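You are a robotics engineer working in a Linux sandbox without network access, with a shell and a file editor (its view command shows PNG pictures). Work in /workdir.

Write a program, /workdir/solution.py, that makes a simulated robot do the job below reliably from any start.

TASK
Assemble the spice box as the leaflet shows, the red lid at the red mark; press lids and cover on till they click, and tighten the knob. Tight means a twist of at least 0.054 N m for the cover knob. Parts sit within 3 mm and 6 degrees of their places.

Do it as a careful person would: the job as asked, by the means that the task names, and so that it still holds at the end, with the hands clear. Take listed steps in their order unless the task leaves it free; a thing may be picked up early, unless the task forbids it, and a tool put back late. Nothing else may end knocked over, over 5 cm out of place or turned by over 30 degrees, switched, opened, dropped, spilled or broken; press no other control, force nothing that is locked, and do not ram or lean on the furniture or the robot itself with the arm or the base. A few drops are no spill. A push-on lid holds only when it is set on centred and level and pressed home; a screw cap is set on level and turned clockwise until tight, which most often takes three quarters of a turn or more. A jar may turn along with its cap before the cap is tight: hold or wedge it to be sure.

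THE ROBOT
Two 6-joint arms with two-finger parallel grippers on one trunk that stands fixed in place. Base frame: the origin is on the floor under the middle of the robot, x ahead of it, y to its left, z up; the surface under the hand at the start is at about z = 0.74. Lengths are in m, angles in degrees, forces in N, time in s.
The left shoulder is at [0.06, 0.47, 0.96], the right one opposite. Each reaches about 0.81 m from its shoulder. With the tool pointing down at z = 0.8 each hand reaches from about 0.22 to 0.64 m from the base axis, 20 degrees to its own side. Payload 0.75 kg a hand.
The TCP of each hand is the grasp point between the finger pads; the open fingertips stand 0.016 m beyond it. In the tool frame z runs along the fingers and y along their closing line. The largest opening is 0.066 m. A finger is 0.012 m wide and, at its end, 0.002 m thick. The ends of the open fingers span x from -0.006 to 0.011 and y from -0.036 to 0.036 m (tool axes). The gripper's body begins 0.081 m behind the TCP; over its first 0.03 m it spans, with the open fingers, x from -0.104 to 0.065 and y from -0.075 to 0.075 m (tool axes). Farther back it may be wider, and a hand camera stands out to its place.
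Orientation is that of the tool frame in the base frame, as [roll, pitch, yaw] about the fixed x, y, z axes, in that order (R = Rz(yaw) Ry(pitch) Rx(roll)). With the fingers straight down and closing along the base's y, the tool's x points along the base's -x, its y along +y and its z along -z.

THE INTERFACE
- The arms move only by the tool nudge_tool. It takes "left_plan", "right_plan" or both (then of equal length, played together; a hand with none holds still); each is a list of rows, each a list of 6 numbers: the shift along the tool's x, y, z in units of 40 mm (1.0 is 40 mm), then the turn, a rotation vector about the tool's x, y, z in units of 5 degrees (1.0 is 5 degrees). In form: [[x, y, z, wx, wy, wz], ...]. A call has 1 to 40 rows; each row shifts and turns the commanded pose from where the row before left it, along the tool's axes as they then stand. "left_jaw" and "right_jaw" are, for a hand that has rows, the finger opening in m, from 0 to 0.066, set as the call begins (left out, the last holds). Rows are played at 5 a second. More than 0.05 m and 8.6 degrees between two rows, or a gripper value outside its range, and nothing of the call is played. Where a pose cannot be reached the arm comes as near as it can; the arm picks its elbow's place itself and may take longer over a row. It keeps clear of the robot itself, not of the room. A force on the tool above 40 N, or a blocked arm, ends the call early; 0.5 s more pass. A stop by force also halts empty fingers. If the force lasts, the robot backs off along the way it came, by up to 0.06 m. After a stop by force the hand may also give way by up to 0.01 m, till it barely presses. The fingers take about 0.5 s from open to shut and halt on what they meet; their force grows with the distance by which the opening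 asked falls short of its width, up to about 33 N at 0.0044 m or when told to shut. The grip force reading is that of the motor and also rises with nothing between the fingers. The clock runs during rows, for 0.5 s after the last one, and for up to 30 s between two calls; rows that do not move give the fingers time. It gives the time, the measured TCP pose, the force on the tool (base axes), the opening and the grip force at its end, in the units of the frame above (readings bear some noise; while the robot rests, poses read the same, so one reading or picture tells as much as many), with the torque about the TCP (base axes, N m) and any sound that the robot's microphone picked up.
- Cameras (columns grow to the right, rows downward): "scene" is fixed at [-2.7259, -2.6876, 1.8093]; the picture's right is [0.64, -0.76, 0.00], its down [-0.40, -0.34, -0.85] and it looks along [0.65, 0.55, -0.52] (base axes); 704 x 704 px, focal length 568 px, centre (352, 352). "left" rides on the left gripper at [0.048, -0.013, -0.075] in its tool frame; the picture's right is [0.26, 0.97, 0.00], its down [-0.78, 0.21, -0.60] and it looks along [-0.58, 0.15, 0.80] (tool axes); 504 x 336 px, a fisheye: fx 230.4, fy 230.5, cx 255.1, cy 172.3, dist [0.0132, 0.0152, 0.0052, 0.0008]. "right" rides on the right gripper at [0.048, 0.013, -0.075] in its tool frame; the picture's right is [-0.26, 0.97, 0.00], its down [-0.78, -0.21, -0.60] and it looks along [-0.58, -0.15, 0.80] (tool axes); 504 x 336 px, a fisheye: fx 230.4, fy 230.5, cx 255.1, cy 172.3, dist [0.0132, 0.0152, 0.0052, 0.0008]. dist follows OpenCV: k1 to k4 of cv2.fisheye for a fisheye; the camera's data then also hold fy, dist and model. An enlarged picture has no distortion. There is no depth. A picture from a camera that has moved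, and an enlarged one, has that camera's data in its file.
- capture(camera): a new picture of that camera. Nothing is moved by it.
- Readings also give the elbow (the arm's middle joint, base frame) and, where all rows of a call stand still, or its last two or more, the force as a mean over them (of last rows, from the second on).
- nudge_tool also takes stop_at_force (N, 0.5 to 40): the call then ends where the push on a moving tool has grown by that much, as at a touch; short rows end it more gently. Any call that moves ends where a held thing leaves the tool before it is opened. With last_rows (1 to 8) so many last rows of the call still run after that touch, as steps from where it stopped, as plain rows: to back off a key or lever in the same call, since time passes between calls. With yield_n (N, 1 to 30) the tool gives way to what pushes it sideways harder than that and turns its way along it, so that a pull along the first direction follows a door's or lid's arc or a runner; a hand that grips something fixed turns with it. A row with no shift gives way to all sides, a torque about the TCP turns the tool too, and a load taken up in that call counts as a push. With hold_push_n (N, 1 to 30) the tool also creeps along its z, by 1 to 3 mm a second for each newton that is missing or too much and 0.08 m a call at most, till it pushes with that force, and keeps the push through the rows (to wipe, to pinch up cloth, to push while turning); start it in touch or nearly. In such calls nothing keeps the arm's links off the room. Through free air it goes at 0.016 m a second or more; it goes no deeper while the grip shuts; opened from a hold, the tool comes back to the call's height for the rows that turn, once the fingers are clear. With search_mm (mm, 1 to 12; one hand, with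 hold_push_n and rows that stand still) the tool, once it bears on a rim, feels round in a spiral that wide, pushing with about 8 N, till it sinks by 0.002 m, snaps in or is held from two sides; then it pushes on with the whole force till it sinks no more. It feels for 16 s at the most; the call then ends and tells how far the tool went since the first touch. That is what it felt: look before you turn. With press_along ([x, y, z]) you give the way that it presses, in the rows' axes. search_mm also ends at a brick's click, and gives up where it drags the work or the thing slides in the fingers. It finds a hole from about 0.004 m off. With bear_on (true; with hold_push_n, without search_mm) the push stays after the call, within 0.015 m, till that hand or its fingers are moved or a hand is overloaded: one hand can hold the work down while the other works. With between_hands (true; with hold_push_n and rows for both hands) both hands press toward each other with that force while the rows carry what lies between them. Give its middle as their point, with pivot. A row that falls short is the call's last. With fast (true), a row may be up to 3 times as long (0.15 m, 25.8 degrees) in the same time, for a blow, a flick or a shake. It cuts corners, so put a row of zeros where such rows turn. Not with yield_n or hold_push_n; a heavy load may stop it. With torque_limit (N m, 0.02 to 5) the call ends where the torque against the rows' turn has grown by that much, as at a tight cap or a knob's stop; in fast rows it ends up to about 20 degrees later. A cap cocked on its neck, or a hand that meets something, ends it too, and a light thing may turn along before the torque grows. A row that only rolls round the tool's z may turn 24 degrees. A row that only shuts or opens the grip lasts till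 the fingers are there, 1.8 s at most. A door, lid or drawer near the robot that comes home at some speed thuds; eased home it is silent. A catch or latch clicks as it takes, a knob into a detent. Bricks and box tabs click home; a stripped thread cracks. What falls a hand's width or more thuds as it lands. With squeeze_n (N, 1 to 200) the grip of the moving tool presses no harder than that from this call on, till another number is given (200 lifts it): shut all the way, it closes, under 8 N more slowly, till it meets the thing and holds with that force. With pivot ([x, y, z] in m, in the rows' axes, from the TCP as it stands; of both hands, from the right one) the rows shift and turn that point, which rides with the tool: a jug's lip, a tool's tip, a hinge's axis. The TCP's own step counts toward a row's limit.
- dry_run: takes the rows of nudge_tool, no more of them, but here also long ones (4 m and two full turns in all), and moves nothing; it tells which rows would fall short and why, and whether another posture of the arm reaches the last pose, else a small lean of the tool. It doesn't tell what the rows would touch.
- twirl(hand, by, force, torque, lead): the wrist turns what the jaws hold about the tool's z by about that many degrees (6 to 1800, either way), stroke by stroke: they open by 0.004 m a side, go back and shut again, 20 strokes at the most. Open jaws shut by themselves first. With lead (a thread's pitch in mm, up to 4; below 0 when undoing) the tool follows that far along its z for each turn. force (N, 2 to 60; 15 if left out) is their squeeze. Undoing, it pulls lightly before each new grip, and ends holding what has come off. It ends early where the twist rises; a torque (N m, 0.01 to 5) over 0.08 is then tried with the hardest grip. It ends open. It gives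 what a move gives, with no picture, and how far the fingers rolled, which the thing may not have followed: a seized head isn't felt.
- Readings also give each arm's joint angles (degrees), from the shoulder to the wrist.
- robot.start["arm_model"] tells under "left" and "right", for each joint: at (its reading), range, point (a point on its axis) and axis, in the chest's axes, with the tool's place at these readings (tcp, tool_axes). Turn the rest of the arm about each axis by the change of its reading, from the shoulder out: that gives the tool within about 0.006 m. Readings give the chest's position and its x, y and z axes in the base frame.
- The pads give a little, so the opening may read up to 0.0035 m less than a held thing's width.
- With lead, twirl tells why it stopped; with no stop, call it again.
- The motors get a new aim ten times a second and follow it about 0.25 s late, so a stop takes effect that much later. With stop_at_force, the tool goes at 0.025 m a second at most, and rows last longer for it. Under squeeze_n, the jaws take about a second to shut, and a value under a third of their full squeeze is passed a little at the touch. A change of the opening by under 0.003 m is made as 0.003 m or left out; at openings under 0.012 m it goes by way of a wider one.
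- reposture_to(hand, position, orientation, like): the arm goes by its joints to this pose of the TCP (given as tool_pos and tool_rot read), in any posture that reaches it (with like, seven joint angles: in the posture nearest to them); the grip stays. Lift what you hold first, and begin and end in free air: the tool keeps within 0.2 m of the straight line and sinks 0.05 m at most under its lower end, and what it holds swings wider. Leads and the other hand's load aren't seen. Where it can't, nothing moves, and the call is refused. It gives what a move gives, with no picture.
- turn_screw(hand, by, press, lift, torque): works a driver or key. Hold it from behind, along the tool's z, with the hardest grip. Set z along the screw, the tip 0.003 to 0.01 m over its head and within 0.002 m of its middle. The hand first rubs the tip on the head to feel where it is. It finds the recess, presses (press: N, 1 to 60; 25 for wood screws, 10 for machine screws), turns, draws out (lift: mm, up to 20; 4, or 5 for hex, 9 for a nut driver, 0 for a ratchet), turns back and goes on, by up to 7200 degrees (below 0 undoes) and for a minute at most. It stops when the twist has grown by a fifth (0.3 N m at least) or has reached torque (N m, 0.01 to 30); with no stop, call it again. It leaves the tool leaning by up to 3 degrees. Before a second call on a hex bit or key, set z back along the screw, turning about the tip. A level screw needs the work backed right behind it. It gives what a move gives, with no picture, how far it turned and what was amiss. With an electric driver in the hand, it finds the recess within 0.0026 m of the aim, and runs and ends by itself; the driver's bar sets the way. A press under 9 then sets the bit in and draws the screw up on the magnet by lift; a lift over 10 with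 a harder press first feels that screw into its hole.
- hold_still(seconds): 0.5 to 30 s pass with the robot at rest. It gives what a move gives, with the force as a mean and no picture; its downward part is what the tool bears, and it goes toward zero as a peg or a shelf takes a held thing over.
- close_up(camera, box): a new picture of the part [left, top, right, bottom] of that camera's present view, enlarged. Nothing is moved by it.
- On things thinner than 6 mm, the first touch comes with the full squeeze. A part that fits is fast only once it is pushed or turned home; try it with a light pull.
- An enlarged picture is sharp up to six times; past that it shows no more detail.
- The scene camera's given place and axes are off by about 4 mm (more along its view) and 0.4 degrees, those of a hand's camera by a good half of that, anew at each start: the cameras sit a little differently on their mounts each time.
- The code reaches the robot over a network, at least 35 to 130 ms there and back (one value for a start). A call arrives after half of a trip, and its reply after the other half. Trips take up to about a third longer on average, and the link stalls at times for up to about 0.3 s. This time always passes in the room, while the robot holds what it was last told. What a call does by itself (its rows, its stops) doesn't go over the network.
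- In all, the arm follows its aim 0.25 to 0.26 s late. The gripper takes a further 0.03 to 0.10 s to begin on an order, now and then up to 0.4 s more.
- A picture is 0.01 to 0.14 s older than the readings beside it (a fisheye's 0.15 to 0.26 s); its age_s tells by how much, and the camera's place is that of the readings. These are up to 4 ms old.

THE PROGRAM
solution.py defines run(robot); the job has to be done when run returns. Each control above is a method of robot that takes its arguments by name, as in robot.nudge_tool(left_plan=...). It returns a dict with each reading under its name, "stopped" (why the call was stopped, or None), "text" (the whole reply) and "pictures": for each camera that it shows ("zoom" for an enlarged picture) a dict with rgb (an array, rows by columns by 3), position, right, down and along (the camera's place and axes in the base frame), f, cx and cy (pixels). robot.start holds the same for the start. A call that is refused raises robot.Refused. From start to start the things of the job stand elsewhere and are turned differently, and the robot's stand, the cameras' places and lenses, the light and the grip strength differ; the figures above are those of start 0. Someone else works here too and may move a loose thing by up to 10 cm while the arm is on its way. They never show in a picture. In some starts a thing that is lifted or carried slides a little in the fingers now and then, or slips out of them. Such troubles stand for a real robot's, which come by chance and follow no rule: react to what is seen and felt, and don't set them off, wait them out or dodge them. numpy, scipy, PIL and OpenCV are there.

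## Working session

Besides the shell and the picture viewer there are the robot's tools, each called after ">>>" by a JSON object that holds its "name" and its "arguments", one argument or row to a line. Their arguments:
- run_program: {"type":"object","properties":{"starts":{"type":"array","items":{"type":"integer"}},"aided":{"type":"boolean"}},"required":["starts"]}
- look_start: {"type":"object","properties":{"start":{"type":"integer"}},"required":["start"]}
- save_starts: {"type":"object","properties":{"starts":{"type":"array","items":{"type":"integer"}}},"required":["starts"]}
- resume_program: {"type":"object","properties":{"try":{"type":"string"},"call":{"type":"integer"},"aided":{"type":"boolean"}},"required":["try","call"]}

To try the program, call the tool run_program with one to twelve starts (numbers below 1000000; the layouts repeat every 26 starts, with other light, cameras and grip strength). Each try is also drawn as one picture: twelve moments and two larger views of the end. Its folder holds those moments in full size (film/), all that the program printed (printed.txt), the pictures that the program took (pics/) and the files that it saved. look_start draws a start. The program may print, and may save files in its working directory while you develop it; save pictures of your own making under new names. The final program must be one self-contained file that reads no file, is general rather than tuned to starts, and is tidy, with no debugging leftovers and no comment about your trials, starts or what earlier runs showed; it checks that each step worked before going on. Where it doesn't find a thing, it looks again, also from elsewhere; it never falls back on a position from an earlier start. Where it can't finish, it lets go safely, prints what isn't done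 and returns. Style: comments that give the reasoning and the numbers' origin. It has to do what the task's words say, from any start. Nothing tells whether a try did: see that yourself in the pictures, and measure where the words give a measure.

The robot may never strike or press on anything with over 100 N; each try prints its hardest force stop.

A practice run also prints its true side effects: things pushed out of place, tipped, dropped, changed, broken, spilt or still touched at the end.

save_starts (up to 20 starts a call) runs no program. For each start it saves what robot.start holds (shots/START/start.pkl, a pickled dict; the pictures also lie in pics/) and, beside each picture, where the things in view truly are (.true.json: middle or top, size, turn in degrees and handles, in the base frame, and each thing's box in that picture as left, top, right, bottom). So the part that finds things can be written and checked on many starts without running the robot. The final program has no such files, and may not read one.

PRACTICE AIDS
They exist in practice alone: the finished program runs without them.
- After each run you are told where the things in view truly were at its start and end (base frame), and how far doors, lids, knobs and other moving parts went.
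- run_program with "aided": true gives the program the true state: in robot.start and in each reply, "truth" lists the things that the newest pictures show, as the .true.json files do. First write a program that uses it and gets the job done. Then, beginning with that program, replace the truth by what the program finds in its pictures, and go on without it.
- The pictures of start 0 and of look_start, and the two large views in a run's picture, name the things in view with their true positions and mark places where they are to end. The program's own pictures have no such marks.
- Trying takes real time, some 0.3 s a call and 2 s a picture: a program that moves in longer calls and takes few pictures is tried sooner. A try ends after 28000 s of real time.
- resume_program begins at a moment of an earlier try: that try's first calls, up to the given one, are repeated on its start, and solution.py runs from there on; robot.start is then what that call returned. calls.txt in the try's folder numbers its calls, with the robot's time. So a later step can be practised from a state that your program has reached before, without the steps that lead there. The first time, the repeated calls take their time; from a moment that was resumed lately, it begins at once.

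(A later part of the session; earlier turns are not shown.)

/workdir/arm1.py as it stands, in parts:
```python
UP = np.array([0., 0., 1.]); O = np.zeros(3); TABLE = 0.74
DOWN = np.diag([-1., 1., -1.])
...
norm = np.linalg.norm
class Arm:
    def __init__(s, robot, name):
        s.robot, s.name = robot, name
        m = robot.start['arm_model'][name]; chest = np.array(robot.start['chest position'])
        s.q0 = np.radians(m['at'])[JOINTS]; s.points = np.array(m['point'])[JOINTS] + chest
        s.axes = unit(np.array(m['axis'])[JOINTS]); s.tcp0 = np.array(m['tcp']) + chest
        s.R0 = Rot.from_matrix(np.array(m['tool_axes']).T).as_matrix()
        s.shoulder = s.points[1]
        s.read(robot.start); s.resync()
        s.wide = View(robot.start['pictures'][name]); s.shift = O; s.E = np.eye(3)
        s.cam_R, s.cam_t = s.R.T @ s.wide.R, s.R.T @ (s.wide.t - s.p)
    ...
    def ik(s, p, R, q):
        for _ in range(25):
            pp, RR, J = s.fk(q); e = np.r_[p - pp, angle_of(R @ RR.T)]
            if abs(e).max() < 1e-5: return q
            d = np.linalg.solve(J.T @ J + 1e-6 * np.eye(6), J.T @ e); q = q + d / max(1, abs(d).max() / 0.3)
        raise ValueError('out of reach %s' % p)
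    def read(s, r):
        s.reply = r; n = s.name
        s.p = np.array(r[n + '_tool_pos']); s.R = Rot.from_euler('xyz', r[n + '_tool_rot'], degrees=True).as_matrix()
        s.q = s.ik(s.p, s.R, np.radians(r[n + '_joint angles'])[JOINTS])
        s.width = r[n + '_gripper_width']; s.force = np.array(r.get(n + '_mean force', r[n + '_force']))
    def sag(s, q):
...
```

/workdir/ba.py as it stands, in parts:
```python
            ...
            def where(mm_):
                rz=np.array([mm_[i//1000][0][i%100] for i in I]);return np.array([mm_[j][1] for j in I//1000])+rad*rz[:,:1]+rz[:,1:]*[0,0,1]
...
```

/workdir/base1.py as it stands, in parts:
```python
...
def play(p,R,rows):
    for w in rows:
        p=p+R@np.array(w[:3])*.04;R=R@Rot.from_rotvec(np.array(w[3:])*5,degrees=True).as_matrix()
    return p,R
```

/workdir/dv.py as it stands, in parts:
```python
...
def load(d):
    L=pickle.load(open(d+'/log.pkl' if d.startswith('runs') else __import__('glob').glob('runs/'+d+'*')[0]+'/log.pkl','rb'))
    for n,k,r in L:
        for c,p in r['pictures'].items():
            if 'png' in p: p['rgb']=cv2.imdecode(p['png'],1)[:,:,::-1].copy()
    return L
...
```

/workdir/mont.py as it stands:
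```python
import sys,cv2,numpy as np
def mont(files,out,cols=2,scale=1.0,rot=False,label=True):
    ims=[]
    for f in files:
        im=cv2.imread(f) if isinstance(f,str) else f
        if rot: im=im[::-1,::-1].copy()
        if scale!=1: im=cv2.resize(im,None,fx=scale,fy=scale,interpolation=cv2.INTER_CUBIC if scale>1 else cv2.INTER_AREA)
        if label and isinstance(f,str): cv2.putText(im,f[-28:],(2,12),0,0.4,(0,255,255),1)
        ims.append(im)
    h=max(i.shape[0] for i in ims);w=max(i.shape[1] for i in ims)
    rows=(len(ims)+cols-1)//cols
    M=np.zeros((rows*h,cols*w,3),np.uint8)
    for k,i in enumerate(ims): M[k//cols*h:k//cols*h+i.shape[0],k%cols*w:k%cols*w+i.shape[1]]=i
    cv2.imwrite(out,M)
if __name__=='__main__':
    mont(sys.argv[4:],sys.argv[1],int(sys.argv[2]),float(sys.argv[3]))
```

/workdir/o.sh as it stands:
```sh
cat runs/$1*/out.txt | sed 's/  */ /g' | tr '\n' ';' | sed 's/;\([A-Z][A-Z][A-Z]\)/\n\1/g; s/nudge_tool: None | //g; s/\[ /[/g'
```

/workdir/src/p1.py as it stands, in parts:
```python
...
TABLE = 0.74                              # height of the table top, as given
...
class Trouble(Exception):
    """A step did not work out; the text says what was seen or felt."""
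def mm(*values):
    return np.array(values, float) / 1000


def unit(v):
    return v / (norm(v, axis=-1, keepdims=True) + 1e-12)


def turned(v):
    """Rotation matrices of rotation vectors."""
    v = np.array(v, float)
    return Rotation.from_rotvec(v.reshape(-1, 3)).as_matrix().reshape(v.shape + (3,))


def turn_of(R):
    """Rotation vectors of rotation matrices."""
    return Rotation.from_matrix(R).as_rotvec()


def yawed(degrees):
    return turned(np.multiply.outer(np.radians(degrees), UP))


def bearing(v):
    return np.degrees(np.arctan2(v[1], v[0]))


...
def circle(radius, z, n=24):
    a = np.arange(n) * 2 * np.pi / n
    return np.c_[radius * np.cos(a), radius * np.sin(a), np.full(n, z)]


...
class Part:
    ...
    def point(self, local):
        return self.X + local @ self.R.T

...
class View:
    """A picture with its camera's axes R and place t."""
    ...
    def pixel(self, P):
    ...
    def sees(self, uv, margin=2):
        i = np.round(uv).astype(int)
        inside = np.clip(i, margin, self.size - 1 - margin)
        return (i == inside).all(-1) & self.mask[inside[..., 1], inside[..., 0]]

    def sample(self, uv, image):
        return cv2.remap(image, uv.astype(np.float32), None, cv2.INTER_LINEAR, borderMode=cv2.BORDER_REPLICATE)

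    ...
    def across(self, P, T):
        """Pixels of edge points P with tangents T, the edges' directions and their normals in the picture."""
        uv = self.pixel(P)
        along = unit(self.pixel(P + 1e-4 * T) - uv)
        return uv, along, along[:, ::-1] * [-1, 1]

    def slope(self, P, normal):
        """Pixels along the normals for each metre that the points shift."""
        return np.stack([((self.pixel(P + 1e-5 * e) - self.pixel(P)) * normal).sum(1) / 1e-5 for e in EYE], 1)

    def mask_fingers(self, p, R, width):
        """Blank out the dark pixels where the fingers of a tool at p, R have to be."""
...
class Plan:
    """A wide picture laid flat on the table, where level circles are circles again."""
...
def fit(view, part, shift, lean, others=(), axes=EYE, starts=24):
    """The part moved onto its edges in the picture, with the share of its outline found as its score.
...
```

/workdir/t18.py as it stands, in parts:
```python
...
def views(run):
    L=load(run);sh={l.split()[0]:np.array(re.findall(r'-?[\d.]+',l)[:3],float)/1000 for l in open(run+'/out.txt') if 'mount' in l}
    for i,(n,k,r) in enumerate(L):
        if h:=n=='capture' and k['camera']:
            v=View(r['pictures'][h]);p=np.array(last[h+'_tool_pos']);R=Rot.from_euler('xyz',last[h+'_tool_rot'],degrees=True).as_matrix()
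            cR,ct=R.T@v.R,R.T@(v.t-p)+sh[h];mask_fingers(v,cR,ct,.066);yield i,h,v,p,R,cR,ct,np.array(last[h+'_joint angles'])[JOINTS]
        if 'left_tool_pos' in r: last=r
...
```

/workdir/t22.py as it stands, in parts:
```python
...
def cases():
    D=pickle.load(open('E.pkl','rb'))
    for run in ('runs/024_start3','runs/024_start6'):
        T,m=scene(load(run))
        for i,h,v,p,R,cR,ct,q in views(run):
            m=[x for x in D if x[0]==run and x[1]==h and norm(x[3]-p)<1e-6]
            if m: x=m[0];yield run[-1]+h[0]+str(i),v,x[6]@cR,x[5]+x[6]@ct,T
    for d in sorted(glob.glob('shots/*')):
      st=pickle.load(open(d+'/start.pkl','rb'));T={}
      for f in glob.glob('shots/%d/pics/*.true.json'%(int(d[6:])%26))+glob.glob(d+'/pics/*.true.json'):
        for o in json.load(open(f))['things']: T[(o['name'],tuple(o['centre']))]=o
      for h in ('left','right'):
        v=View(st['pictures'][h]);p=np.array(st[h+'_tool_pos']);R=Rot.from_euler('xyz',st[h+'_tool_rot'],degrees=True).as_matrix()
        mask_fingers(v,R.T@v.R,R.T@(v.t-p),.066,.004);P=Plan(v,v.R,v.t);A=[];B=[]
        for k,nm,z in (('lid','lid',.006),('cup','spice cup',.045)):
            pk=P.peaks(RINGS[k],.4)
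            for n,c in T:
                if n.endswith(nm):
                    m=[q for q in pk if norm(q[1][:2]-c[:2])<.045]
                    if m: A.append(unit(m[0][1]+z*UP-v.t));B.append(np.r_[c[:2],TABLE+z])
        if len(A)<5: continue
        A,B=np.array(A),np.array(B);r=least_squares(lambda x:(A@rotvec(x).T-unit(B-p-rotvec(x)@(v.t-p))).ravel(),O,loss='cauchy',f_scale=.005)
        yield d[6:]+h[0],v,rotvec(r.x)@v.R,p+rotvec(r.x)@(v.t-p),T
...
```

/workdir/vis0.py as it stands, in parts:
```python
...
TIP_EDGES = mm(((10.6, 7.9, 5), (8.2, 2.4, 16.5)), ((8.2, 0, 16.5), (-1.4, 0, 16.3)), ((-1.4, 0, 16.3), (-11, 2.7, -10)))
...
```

```bash
cd /workdir/src && cat > p2.py <<'EOF'

def camera_shift(view, p, R, width):
    """How far the camera sits from its given place (tool axes), from the edges of the fingertips.

    Also returns the share of those edges that was found.
    """
    share = np.linspace(0.12, 0.88, 14)[:, None]
    P = np.vstack([a + share * (b - a) for a, b in TIP_EDGES]) + [0, width / 2, 0]
    T = np.repeat(unit(TIP_EDGES[:, 1] - TIP_EDGES[:, 0]), len(share), 0)
    P, T = np.vstack([P * [1, -1, 1], P]), np.vstack([T * [-1, 1, -1], T]) @ R.T     # normals point off the finger
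    shift, zoom = ZERO, view.f / 230
    for reach in (18, 8, 3, 2):           # in pixels of the wide picture
        at = p + (P - shift) @ R.T
        uv, _, normal = view.across(at, T)
        offsets = np.arange(-reach * zoom, reach * zoom, 0.25)
        light = view.sample(uv[:, None] + offsets[:, None] * normal[:, None], view.even).mean(-1) ** 2 / 256
        rise = light[:, 6:] - light[:, :-6]
        relative = rise / (light[:, :-6] + 25)            # favours edges that begin on the black finger
        miss = offsets[3:-3][(relative if reach > 3 else rise).argmax(1)]
        good = (relative.max(1) > 0.15) & view.sees(uv)
        J, weight = -view.slope(at, normal) @ R, good
        for scale in (8, 4, 2, 1, 0.5, 0.5):              # the given place is good to about 3 mm
            step = np.linalg.solve(J.T * weight @ J + EYE / 0.003 ** 2, J.T * weight @ miss - shift / 0.003 ** 2)
            weight = good / (1 + ((J @ step - miss) / scale / zoom) ** 2) ** 2
        shift = shift + step
    return shift, np.mean(good & (abs(J @ step - miss) < 0.7 * zoom))


# ------------------------------------------------------------------ an arm

JOINTS = [0, 1, 3, 4, 5, 6]               # the third entry of the readings is no joint
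# From moving the joints to and fro: friction leaves each short of its aim by PLAY, the arm's weight
# bends it by DROOP for each metre of level lever, and it gives way with STIFFNESS (N m / rad).
PLAY = np.radians([0.27, 0.68, 0.38, 0.15, 0.24, 0.25])
DROOP = np.radians([0, 2.25, 1.3, 0, 1.5, 0])
STIFFNESS = np.array([200., 350., 350., 60., 100., 60.])


class Arm:
    """Steers an arm by the joint angles that its rows stand for, so as to allow for droop and friction.

    q are the joints as read and aim as commanded; p and R is the tool's true pose as far as known.
    """

    def __init__(self, robot, name):
        self.robot, self.name = robot, name
        model, chest = robot.start['arm_model'][name], np.array(robot.start['chest position'])
        self.q0, self.limits = np.radians(model['at'])[JOINTS], np.radians(model['range'])[JOINTS]
        self.pivots, self.axes = np.array(model['point'])[JOINTS] + chest, unit(np.array(model['axis'])[JOINTS])
        self.p0, self.R0 = np.array(model['tcp']) + chest, Rotation.from_matrix(np.array(model['tool_axes']).T).as_matrix()
        self.shoulder = self.pivots[1]
        # The tool is turned from its reading as by a fixed error in each joint, and shifted by a fixed offset.
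        self.errors, self.offset = np.zeros(6), ZERO
        self.read(robot.start)
        self.settle()
        self.wide = View(robot.start['pictures'][name])
        self.wide.R, self.wide.t = self.R.T @ self.wide.R, self.R.T @ (self.wide.t - self.p)   # kept in the tool frame
        self.camera_R, self.camera_t, self.camera_score = self.wide.R, self.wide.t, 0.
        self.held = None                  # the part in the fingers, in the tool frame
        self.way = np.ones(6)             # the side on which each joint's play lies after approach()

    def chain(self, q):
        """Tool pose as it would be read and its Jacobian, for one or many joint vectors."""
        R, t, axes, pivots = np.broadcast_to(EYE, q.shape[:-1] + (3, 3)), ZERO, [], []
        turns = turned(self.axes * (q - self.q0)[..., None])
        for i in range(6):
            axes.append(R @ self.axes[i])
            pivots.append(R @ self.pivots[i] + t)
            R = R @ turns[..., i, :, :]
            t = pivots[i] - R @ self.pivots[i]
        p, axes = R @ self.p0 + t, np.stack(axes, -1)
        return p, R @ self.R0, np.concatenate([np.cross(axes, p[..., None] - np.stack(pivots, -1), axis=-2), axes], -2)

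    def pose(self, q):
        """The same for the true pose."""
        p, R, J = self.chain(q)
        return p + self.offset, turned(J[..., 3:, :] @ self.errors) @ R, J

    def solve(self, p, R, q, pose=None):
        """Joints for one or many poses by Newton steps from q, and whether they get there."""
        for _ in range(25):
            now_p, now_R, J = (pose or self.pose)(q)
            miss = np.concatenate([p - now_p, turn_of(R @ now_R.swapaxes(-1, -2))], -1)
            there = abs(miss).max(-1) < 2e-5
            if there.all():
                break
            Jt = J.swapaxes(-1, -2)
            step = np.linalg.solve(Jt @ J + 1e-6 * np.eye(6), Jt @ miss[..., None])[..., 0]
            q = q + step / np.maximum(1, abs(step).max(-1, keepdims=True) / 0.3)
        return q, there & ((q > self.limits[:, 0]) & (q < self.limits[:, 1])).all(-1)

    def joints(self, p, R, q=None):
        q, there = self.solve(p, R, self.q if q is None else q)
        if not there:
            raise Trouble(f'the {self.name} arm cannot reach {p.round(3)}')
        return q

    def strain(self, p, R):
        """For many poses: 0 if easily reached, 1 with the elbow 36 degrees from straight, infinite beyond.

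        Nearer to straight the arm stops short, and a wrist bent by under 20 degrees swings about.
        """
        q = np.tile(np.radians([0, 20, 80, 0, 80, 0.]), (len(p), 1))
        q[:, 0] = -np.radians(bearing((p - self.shoulder).T))
        q, there = self.solve(p, R, q)
        _, _, elbow, roll, bend, _ = np.degrees(q).T
        easy = there & (elbow > 36) & (elbow < 160) & (bend > 20) & (abs(roll) < 75)
        return np.where(easy, np.maximum(0, (48 - elbow) / 12) ** 2, np.inf)

    def facing(self, X, tilt, turn=0.):
        """Tool axes with the fingers tilted from straight down, away from the shoulder and then turned."""
        lean = turned(np.multiply.outer(np.radians(tilt), [0, -1, 0]))
        return yawed(bearing(X - self.shoulder) + turn) @ lean @ DOWN

    def read(self, reply):
        p = np.array(reply[self.name + '_tool_pos'])
        R = Rotation.from_euler('xyz', reply[self.name + '_tool_rot'], degrees=True).as_matrix()
        # The pose is given more finely than the joint angles, so these are worked out from it.
        self.q = self.solve(p, R, np.radians(reply[self.name + '_joint angles'])[JOINTS], self.chain)[0]
        self.width = reply[self.name + '_gripper_width']

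    @property
    def p(self):
        return self.pose(self.q)[0]

    @property
    def R(self):
        return self.pose(self.q)[1]

    def droop(self, q):
        return DROOP * self.chain(q)[2][2]

    def settle(self):
        """After a stop the robot aims at where it is; bias is what droop and play leave unexplained."""
        self.aim, self.bias = self.q + self.droop(self.q), np.zeros(6)

    def send(self, aims, jaw=None, may_stop=False, **options):
        """Play one row for each joint vector. Returns the reply; an early end is trouble unless may_stop."""
        p, R, _ = self.chain(np.array([self.aim, *aims]))
        shifts = np.einsum('nji,nj->ni', R[:-1], np.diff(p, axis=0)) / 0.04
        turns = np.degrees(turn_of(R[:-1].swapaxes(1, 2) @ R[1:])) / 5
        options[self.name + '_plan'] = np.c_[shifts, turns].tolist()
        if jaw is not None:
            options[self.name + '_jaw'] = float(jaw)
        try:
            reply = self.robot.nudge_tool(**options)
        except self.robot.Refused as refusal:
            raise Trouble(f'a move was refused: {refusal}') from None
        self.aim = aims[-1]
        self.read(reply)
        if reply['stopped'] or 'out of reach' in reply['text']:
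            self.settle()
            if self.held and 'left the tool' in reply['text']:
                name, self.held = self.held.kind.name, None
                raise Trouble(f'the {name} left the fingers')
            if not may_stop:
                raise Trouble(f"the {self.name} arm was stopped: {reply['stopped'] or 'out of reach'}")
        return reply

    def follow(self, path, jaw=None):
        """Lead each joint by its play in the direction that it runs, and learn the bias from where it ends."""
        lead = np.clip(self.aim - self.q - self.droop(self.q) - self.bias, -PLAY, PLAY)
        last, reversal, running, aims = self.q, self.q, np.zeros(6), []
        for q in path:
            side = np.sign(q - last) * (abs(q - last) > np.radians(0.03))
            reversal = np.where(side * running < 0, last, reversal)
            running, lead, last = np.where(side, side, running), np.where(side, side * PLAY, lead), np.where(side, q, last)
            aims.append(last + self.droop(q) + self.bias + lead)
        self.send(aims + aims[-1:], jaw)
        lag = self.aim - self.q - self.droop(self.q)
        moved = (self.q - reversal) * running > np.radians(0.1)
        self.bias = np.clip(np.where(moved, lag - lead, self.bias), lag - PLAY, lag + PLAY)

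    def route(self, start, end, n):
        """n poses up to the end, on an arc round the shoulder: that stays in reach and keeps a load upright."""
        def polar(p, R):
            angle = bearing(p - self.shoulder)
            return angle, (p - self.shoulder) @ yawed(angle), yawed(-angle) @ R
        (a0, p0, R0), (a1, p1, R1) = polar(*start), polar(*end)
        for share in np.arange(1, n + 1) / n:
            around = yawed(a0 + share * (a1 - a0))
            yield self.shoulder + around @ (p0 + share * (p1 - p0)), around @ R0 @ turned(share * turn_of(R0.T @ R1))

    def move(self, *poses, step=0.025, jaw=None):
        """Go through the poses, by at most step and 5 degrees a row."""
        path, start = [self.q], (self.p, self.R)
        for end in poses:
            n = np.ceil(max(1, norm(end[0] - start[0]) / step, np.degrees(norm(turn_of(start[1].T @ end[1]))) / 5))
            for p, R in self.route(start, end, int(n)):
                path.append(self.joints(p, R, path[-1]))
            start = end
        for i in range(1, len(path), 39):
            self.follow(path[i:i + 39], jaw)

    def travel(self, p, R, height, jaw=None):
        """Up, across with the TCP at that height or more, and down."""
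        self.move((self.p + max(0, height - self.p[2]) * UP, self.R), (p + max(0, height - p[2]) * UP, R), (p, R), jaw=jaw)

    def approach(self, p, R, gain):
        """Come down the last 16 mm in one sweep, every joint running from a known side of its play.

        This ends within about 1 mm, where small corrections would stick. gain: how much of the miss is learnt.
        """
        path = [self.joints(p + rise * UP, R) for rise in (0.016, 0.012, 0.008, 0.004, 0)]
        self.way = np.where(path[-1] < path[0], -1., 1.)
        self.way[[0, 3, 5]] = 1           # these hardly move on the way down, so they get a run of their own
        aims = np.array([q + self.droop(q) + self.bias + self.way * PLAY for q in path])
        aims -= np.outer([1, 2 / 3, 1 / 3, 0, 0], self.way * np.radians([0.3, 0, 0.2, 0.2, 0, 0.2]))
        back = aims[0] - self.way * (2 * PLAY + np.radians(0.1))
        self.send([*self.line(back, 0.02), back, *aims, aims[-1]])
        self.bias = self.bias + gain * (path[-1] - self.q)

    def line(self, aim, step):
        n = int(norm(self.chain(aim)[0] - self.chain(self.aim)[0]) / step) + 1
        return list(np.linspace(self.aim, aim, n + 1)[1:])

    def sink(self, p, R, push=0., step=0.003, may_stop=False):
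        """Go on down after approach(), with the joints wound up for a push (N) straight down at the end."""
        q = self.joints(p, R)
        aim = q + self.droop(q) + self.bias + self.way * PLAY - push * self.chain(q)[2][2] / STIFFNESS
        return self.send(self.line(aim, step) + [aim] * (3 if push else 1), may_stop=may_stop)

    def roll(self, degrees, step, **options):
        """Turn the last joint alone; positive is clockwise seen from above."""
        aim = self.aim + np.radians([0, 0, 0, 0, 0, degrees])
        return self.send(list(np.linspace(self.aim, aim, int(abs(degrees) / step) + 2)[1:]), **options)

    def set_jaw(self, width):
        self.send([self.aim] * 4, width)

    def park(self):
        """Wait in front of the shoulder, out of the other arm's way."""
        p = self.shoulder + [0.3, 0, 0]
        if norm(self.p - p) > 0.03:
            self.travel(p, self.facing(p, 0), TABLE + 0.17)

    def mounted(self, view):
        """Give a view its camera's true pose at the joints that it was taken with."""
        p, R, _ = self.pose(view.q)
        view.R, view.t = R @ self.camera_R, p + R @ self.camera_t
        return view

    def look(self, X=None, radius=0.):
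        """A wide picture, or one enlarged round X."""
        if X is None:
            view = View(self.robot.capture(camera=self.name)['pictures'][self.name])
        else:
            X = (X - self.p) @ self.R + self.wide.t - self.camera_t
            half = int(np.clip(self.wide.f * np.arctan(radius / norm(X - self.wide.t)), 42, 150))
            u, v = np.clip(self.wide.pixel(X), half, self.wide.size - half).astype(int).tolist()
            reply = self.robot.close_up(camera=self.name, box=[u - half, v - half, u + half, v + half])
            view = View(reply['pictures']['zoom'])
        # An enlarged picture has axes of its own; its data tell how they lie in the tool frame.
        view.q, view.axes = self.q, self.chain(self.q)[1].T @ view.R
        self.mounted(view).mask_fingers(self.p, self.R, self.width)
        return view
EOF
cd /workdir; python3 - <<'EOF'
from dv import *
L=load('021')
for n,k,r in L[:60]:
    if n=='close_up':
        p=r['pictures']['zoom'];print(k,{a:(b if a not in('png','rgb') else b.shape) for a,b in p.items()});break
for n,k,r in L:
    if n=='capture':
        p=list(r['pictures'].values())[0];print(k,{a:(b if a not in('png','rgb') else b.shape) for a,b in p.items()});break
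for n,k,r in L:
    if 'snap' in r['text']: print(r['text']);print(r.keys())
EOF
```

```text
{'camera': 'right', 'box': [155, 50, 355, 250]} {'position': array([ 0.3112, -0.4559,  1.0351]), 'right': array([0.2592, 0.9658, 0.0037]), 'down': array([ 0.7691, -0.2088,  0.6041]), 'along': array([ 0.5842, -0.1537, -0.7969]), 'f': 493.4, 'cx': 252.1, 'cy': 313.8, 'age_s': 0.193, 'png': (49121,), 'rgb': (504, 504, 3)}
{'camera': 'right'} {'position': array([ 0.3875, -0.2915,  0.9414]), 'right': array([-0.2197,  0.9755, -0.0044]), 'down': array([0.7877, 0.1801, 0.5891]), 'along': array([ 0.5755,  0.1259, -0.808 ]), 'f': 230.4, 'cx': 255.1, 'cy': 172.3, 'fy': 230.5, 'dist': array([0.0132, 0.0152, 0.0052, 0.0008]), 'model': 'fisheye', 'age_s': 0.181, 'png': (44501,), 'rgb': (336, 504, 3)}
clock: 36.7
left_tool_pos: [0.3589, 0.4703, 0.9607]
left_tool_rot: [-180.0, 0.1, 179.9]
left_force: [1.6, 0.4, -0.5]
left_mean force: [1.57, -0.25, -0.16]
left_wrist_torque: [-0.04, -0.01, 0.0]
left_gripper_width: 0.066
left_grasp_force: 0.0
left_joint angles: [0.0, -7.9, 0.0, 118.4, 0.0, 69.5, -0.2]
left_elbow: [0.078, 0.4699, 1.265]
right_tool_pos: [0.4423, -0.0429, 0.8312]
right_tool_rot: [176.1, 1.1, -132.1]
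right_force: [-1.1, -0.9, 15.2]
right_mean force: [-1.03, -1.83, 13.92]
right_wrist_torque: [0.15, 0.02, -0.09]
right_gripper_width: 0.025
right_grasp_force: 33.0
right_joint angles: [46.8, 53.2, 0.0, 48.6, 4.1, 77.2, -2.1]
right_elbow: [0.2489, -0.269, 1.0921]
right joints allow a turn about the tool's z of: [170.0, -170.0]
chest position: [-0.0002, -0.0001, 0.96]
chest axes: [[1.0, 0.0, 0.0002], [0.0, 1.0, 0.0], [-0.0002, 0.0, 1.0]]
heard: snap
dict_keys(['stopped', 'text', 'clock', 'left_tool_pos', 'left_tool_rot', 'left_force', 'left_mean force', 'left_wrist_torque', 'left_gripper_width', 'left_grasp_force', 'left_joint angles', 'left_elbow', 'right_tool_pos', 'right_tool_rot', 'right_force', 'right_mean force', 'right_wrist_torque', 'right_gripper_width', 'right_grasp_force', 'right_joint angles', 'right_elbow', "right joints allow a turn about the tool's z of", 'chest position', 'chest axes', 'heard', 'truth', 'pictures'])
```

```bash
cd /workdir; cat > t25.py <<'EOF'
import sys,pickle,time
sys.path.insert(0,'src')
import vis0
from p1 import *
from mont import mont
from dv import load
C=pickle.load(open('cases.pkl','rb'))
np.set_printoptions(suppress=True,precision=2,linewidth=150)
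ims=[]
for tag,v0,Rc,tc,T in C:
    tin=[o for (n,c),o in T.items() if n=='spice tin']
    if not tin or tag not in('3r30','3l55','6l71','0r','11r','59r','6r34','53r'): continue
    X=np.r_[tin[0]['centre'][:2],TABLE]
    v=View(v0.pic);v.mask=v0.mask
    f=max([fit(v,k,4,3) for k in Plan(v).tin()],key=lambda k:k.score)
    k=np.round((tin[0]['yaw']-90-bearing(f.R[:,0]))/60);f.R=f.R@yawed(60*k)
    u=v.pixel(f.point(mm(98,0,20))).astype(int)
    im=cv2.copyMakeBorder(v.rgb[:,:,::-1],40,40,40,40,0)[u[1]:u[1]+80,u[0]:u[0]+80]
    im=cv2.resize(im,None,fx=4,fy=4,interpolation=cv2.INTER_CUBIC)
    for P in mm((101,0,32),(101,8,32),(101,-8,32),(99.6,0,20),(95,0,3),(105,0,15)):
        q=(v.pixel(f.point(P))-u+40+.5)*4;cv2.circle(im,tuple(q.astype(int).tolist()),2,(0,255,0),-1)
    ims.append(im)
mont(ims,'v/a.jpg',4)
EOF
python3 t25.py
```

```text
(no output)
```

View /workdir/v/a.jpg

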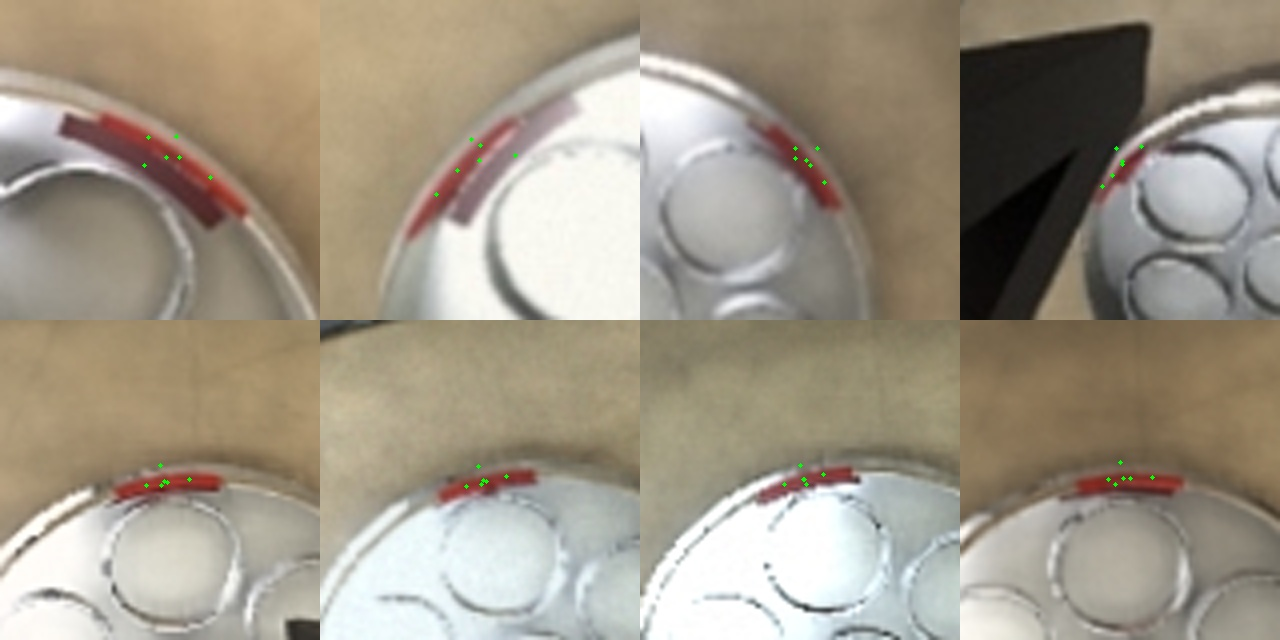

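```bash
cd /workdir; tail -32 runs/022*/solution.py | cut -c1-220; cat runs/022*/calls.txt | tail -12 | cut -c1-250; sh o.sh 021 | tail -c 3500
```

```text
import numpy as np
def run(robot):
    def tr(r):
        T={o['name']:o for o in robot.capture(camera='right')['truth']}
        print([(T[n]['centre'][k:],T[n]['yaw']) for n,k in (('spice tin',0),('clear cover',2),('cover knob',2)) if n in T],r['right_tool_pos'],r['right_joint angles'][6],r['right_wrist_torque'][2],r['stopped'] and r['sto
    def roll(d,step,**k):
        n=int(np.ceil(abs(d)/step));return robot.nudge_tool(right_plan=[[0,0,0,0,0,d/n/5]]*n,**k)
    def jaw(w): return robot.nudge_tool(right_plan=[[0]*6]*4,right_jaw=w)
    r=jaw(.045)
    for k in range(6):
        r=roll(-150-r['right_joint angles'][6],20);jaw(0.)
        r=roll(290,10,torque_limit=.1);tr(r)
        if r['stopped']: break
        r=jaw(.045)
    r=jaw(.045);r=roll(-100-r['right_joint angles'][6],20);jaw(0.)
    for lim in (.06,.08,.1,.15,.25):
        r=roll(30,2,torque_limit=lim);print(lim);tr(r)
    r=jaw(.045);tr(r)
134 208.4 s nudge_tool
135 208.4 s capture
136 209.6 s nudge_tool
137 209.6 s capture
138 210.8 s nudge_tool
139 210.8 s capture
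140 212.0 s nudge_tool
141 212.0 s capture
142 213.4 s nudge_tool
143 213.5 s capture
144 215.0 s nudge_tool
145 215.1 s capture
, 117.0, 0)] p [439.90 -43.70 856.30] J6 -80.4 M 0.06 F [-4.60 -4.70 -0.60]
ROLL 70 None; T [([0.798], -73.0, 0), ([0.441, -0.042, 0.844], 47.0, 0)] p [440.10 -44.00 856.10] J6 -10.5 M 0.09 F [4.10 2.70 1.80]
ROLL 70 None; T [([0.798], -73.0, 0), ([0.441, -0.042, 0.844], -24.0, 0)] p [440.40 -44.50 855.70] J6 59.8 M 0.02 F [-4.60 -4.80 0.30]
ROLL 70 None; T [([0.798], -72.0, 0), ([0.441, -0.041, 0.843], -93.0, 0)] p [440.50 -44.90 855.40] J6 129.4 M 0.04 F [0.00 -1.70 -0.60]
ROLL -280.0 None; T [([0.798], -72.0, 0), ([0.441, -0.041, 0.843], -93.0, 0)] p [440.30 -44.10 854.80] J6 -149.2 M -0.03 F [3.10 3.20 0.50]; T [([0.798], -72.0, 0), ([0.441, -0.041, 0.843], -93.0, 0)] p [440.50 -44.00 854.80] J6 -149.5 M -0.04 F [1.93 1.39 1.52]
ROLL 70 None; T [([0.798], -73.0, 0), ([0.441, -0.041, 0.843], -163.0, 0)] p [440.10 -44.30 854.50] J6 -79.9 M 0.01 F [2.00 1.40 0.70]
ROLL 70 None; T [([0.798], -73.0, 0), ([0.441, -0.041, 0.843], 127.0, 0)] p [440.00 -44.60 854.40] J6 -10.2 M 0.09 F [-0.70 -2.50 0.50]
ROLL 70 None; T [([0.798], -72.0, 0), ([0.441, -0.041, 0.843], 57.0, 0)] p [440.20 -44.20 854.30] J6 59.5 M 0.03 F [-4.60 -5.30 -0.20]
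ROLL 70 None; T [([0.798], -73.0, 0), ([0.441, -0.042, 0.843], -13.0, 0)] p [439.70 -44.30 854.10] J6 129.8 M 0.05 F [-2.20 -2.40 0.80]
ROLL -280.0 None; T [([0.798], -73.0, 0), ([0.441, -0.042, 0.843], -13.0, 0)] p [439.00 -44.80 853.10] J6 -149.2 M -0.04 F [-3.70 -4.00 -0.50]; T [([0.798], -73.0, 0), ([0.441, -0.041, 0.843], -13.0, 0)] p [439.30 -44.40 854.70] J6 -149.6 M -0.09 F [-2.95 -3.22 0.88]
ROLL 70 None; T [([0.798], -73.0, 0), ([0.44, -0.041, 0.842], -82.0, 0)] p [439.10 -43.50 854.60] J6 -80.3 M 0.05 F [0.00 -2.20 1.50]
ROLL 70 None; T [([0.798], -73.0, 0), ([0.44, -0.041, 0.842], -152.0, 0)] p [439.40 -43.30 854.40] J6 -10.3 M 0.06 F [2.10 1.30 1.60]
ROLL 70 None; T [([0.798], -73.0, 0), ([0.44, -0.04, 0.842], 138.0, 0)] p [439.60 -43.20 854.30] J6 59.9 M 0.06 F [1.70 0.20 0.00]
ROLL 70 None; T [([0.798], -73.0, 0), ([0.44, -0.04, 0.842], 68.0, 0)] p [439.10 -43.40 854.10] J6 129.6 M 0.03 F [-0.80 -0.10 -0.10]
ROLL -280.0 None; T [([0.798], -73.0, 0), ([0.44, -0.04, 0.842], 68.0, 0)] p [439.10 -43.90 855.20] J6 -149.0 M -0.06 F [-1.60 -0.80 0.40]; T [([0.798], -73.0, 0), ([0.44, -0.041, 0.842], 68.0, 0)] p [438.90 -43.80 855.10] J6 -149.3 M -0.07 F [-2.32 -2.61 0.20]
ROLL 70 None; T [([0.798], -73.0, 0), ([0.44, -0.041, 0.842], -1.0, 0)] p [439.10 -43.40 855.00] J6 -80.1 M 0.01 F [-6.10 -7.20 0.40]
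ROLL 70 None; T [([0.798], -73.0, 0), ([0.44, -0.041, 0.841], -71.0, 0)] p [438.80 -43.70 854.80] J6 -10.1 M 0.02 F [3.10 2.40 0.80]
ROLL 70 None; T [([0.798], -73.0, 0), ([0.44, -0.04, 0.841], -141.0, 0)] p [439.20 -43.10 854.70] J6 59.8 M 0.02 F [3.80 1.90 3.90]
ROLL 70 None; T [([0.798], -73.0, 0), ([0.44, -0.041, 0.841], 149.0, 0)] p [438.90 -43.50 854.50] J6 130.0 M 0.08 F [-2.30 -1.60 0.00]
ROLL 20 None; T [([0.798], -73.0, 0), ([0.44, -0.041, 0.841], 149.0, 0)] p [438.90 -44.40 853.20] J6 149.8 M 0.04 F [-1.00 -2.50 -0.60]
ROLL 20 None; T [([0.798], -73.0, 0)] p [438.60 -44.30 853.30] J6 170.1 M 0.06 F [-2.20 -3.80 -0.70]; #115 right hand out of reach, approached as far as the arm can: row 2 (row 2: joint 6 at its end (1 is at the shoulder); short by 0.001 m and 3.0 degrees)
ROLL 20 None; T [([0.798], -73.0, 0), ([0.44, -0.041, 0.841], 149.0, 0)] p [438.40 -44.40 853.50] J6 175.1 M 0.06 F [-3.50 -3.60 -0.80]; T [([0.798], -73.0, 0)] p [436.50 -45.30 907.40] J6 175.2 M -0.01 F [-4.80 -5.10 -1.80];
```

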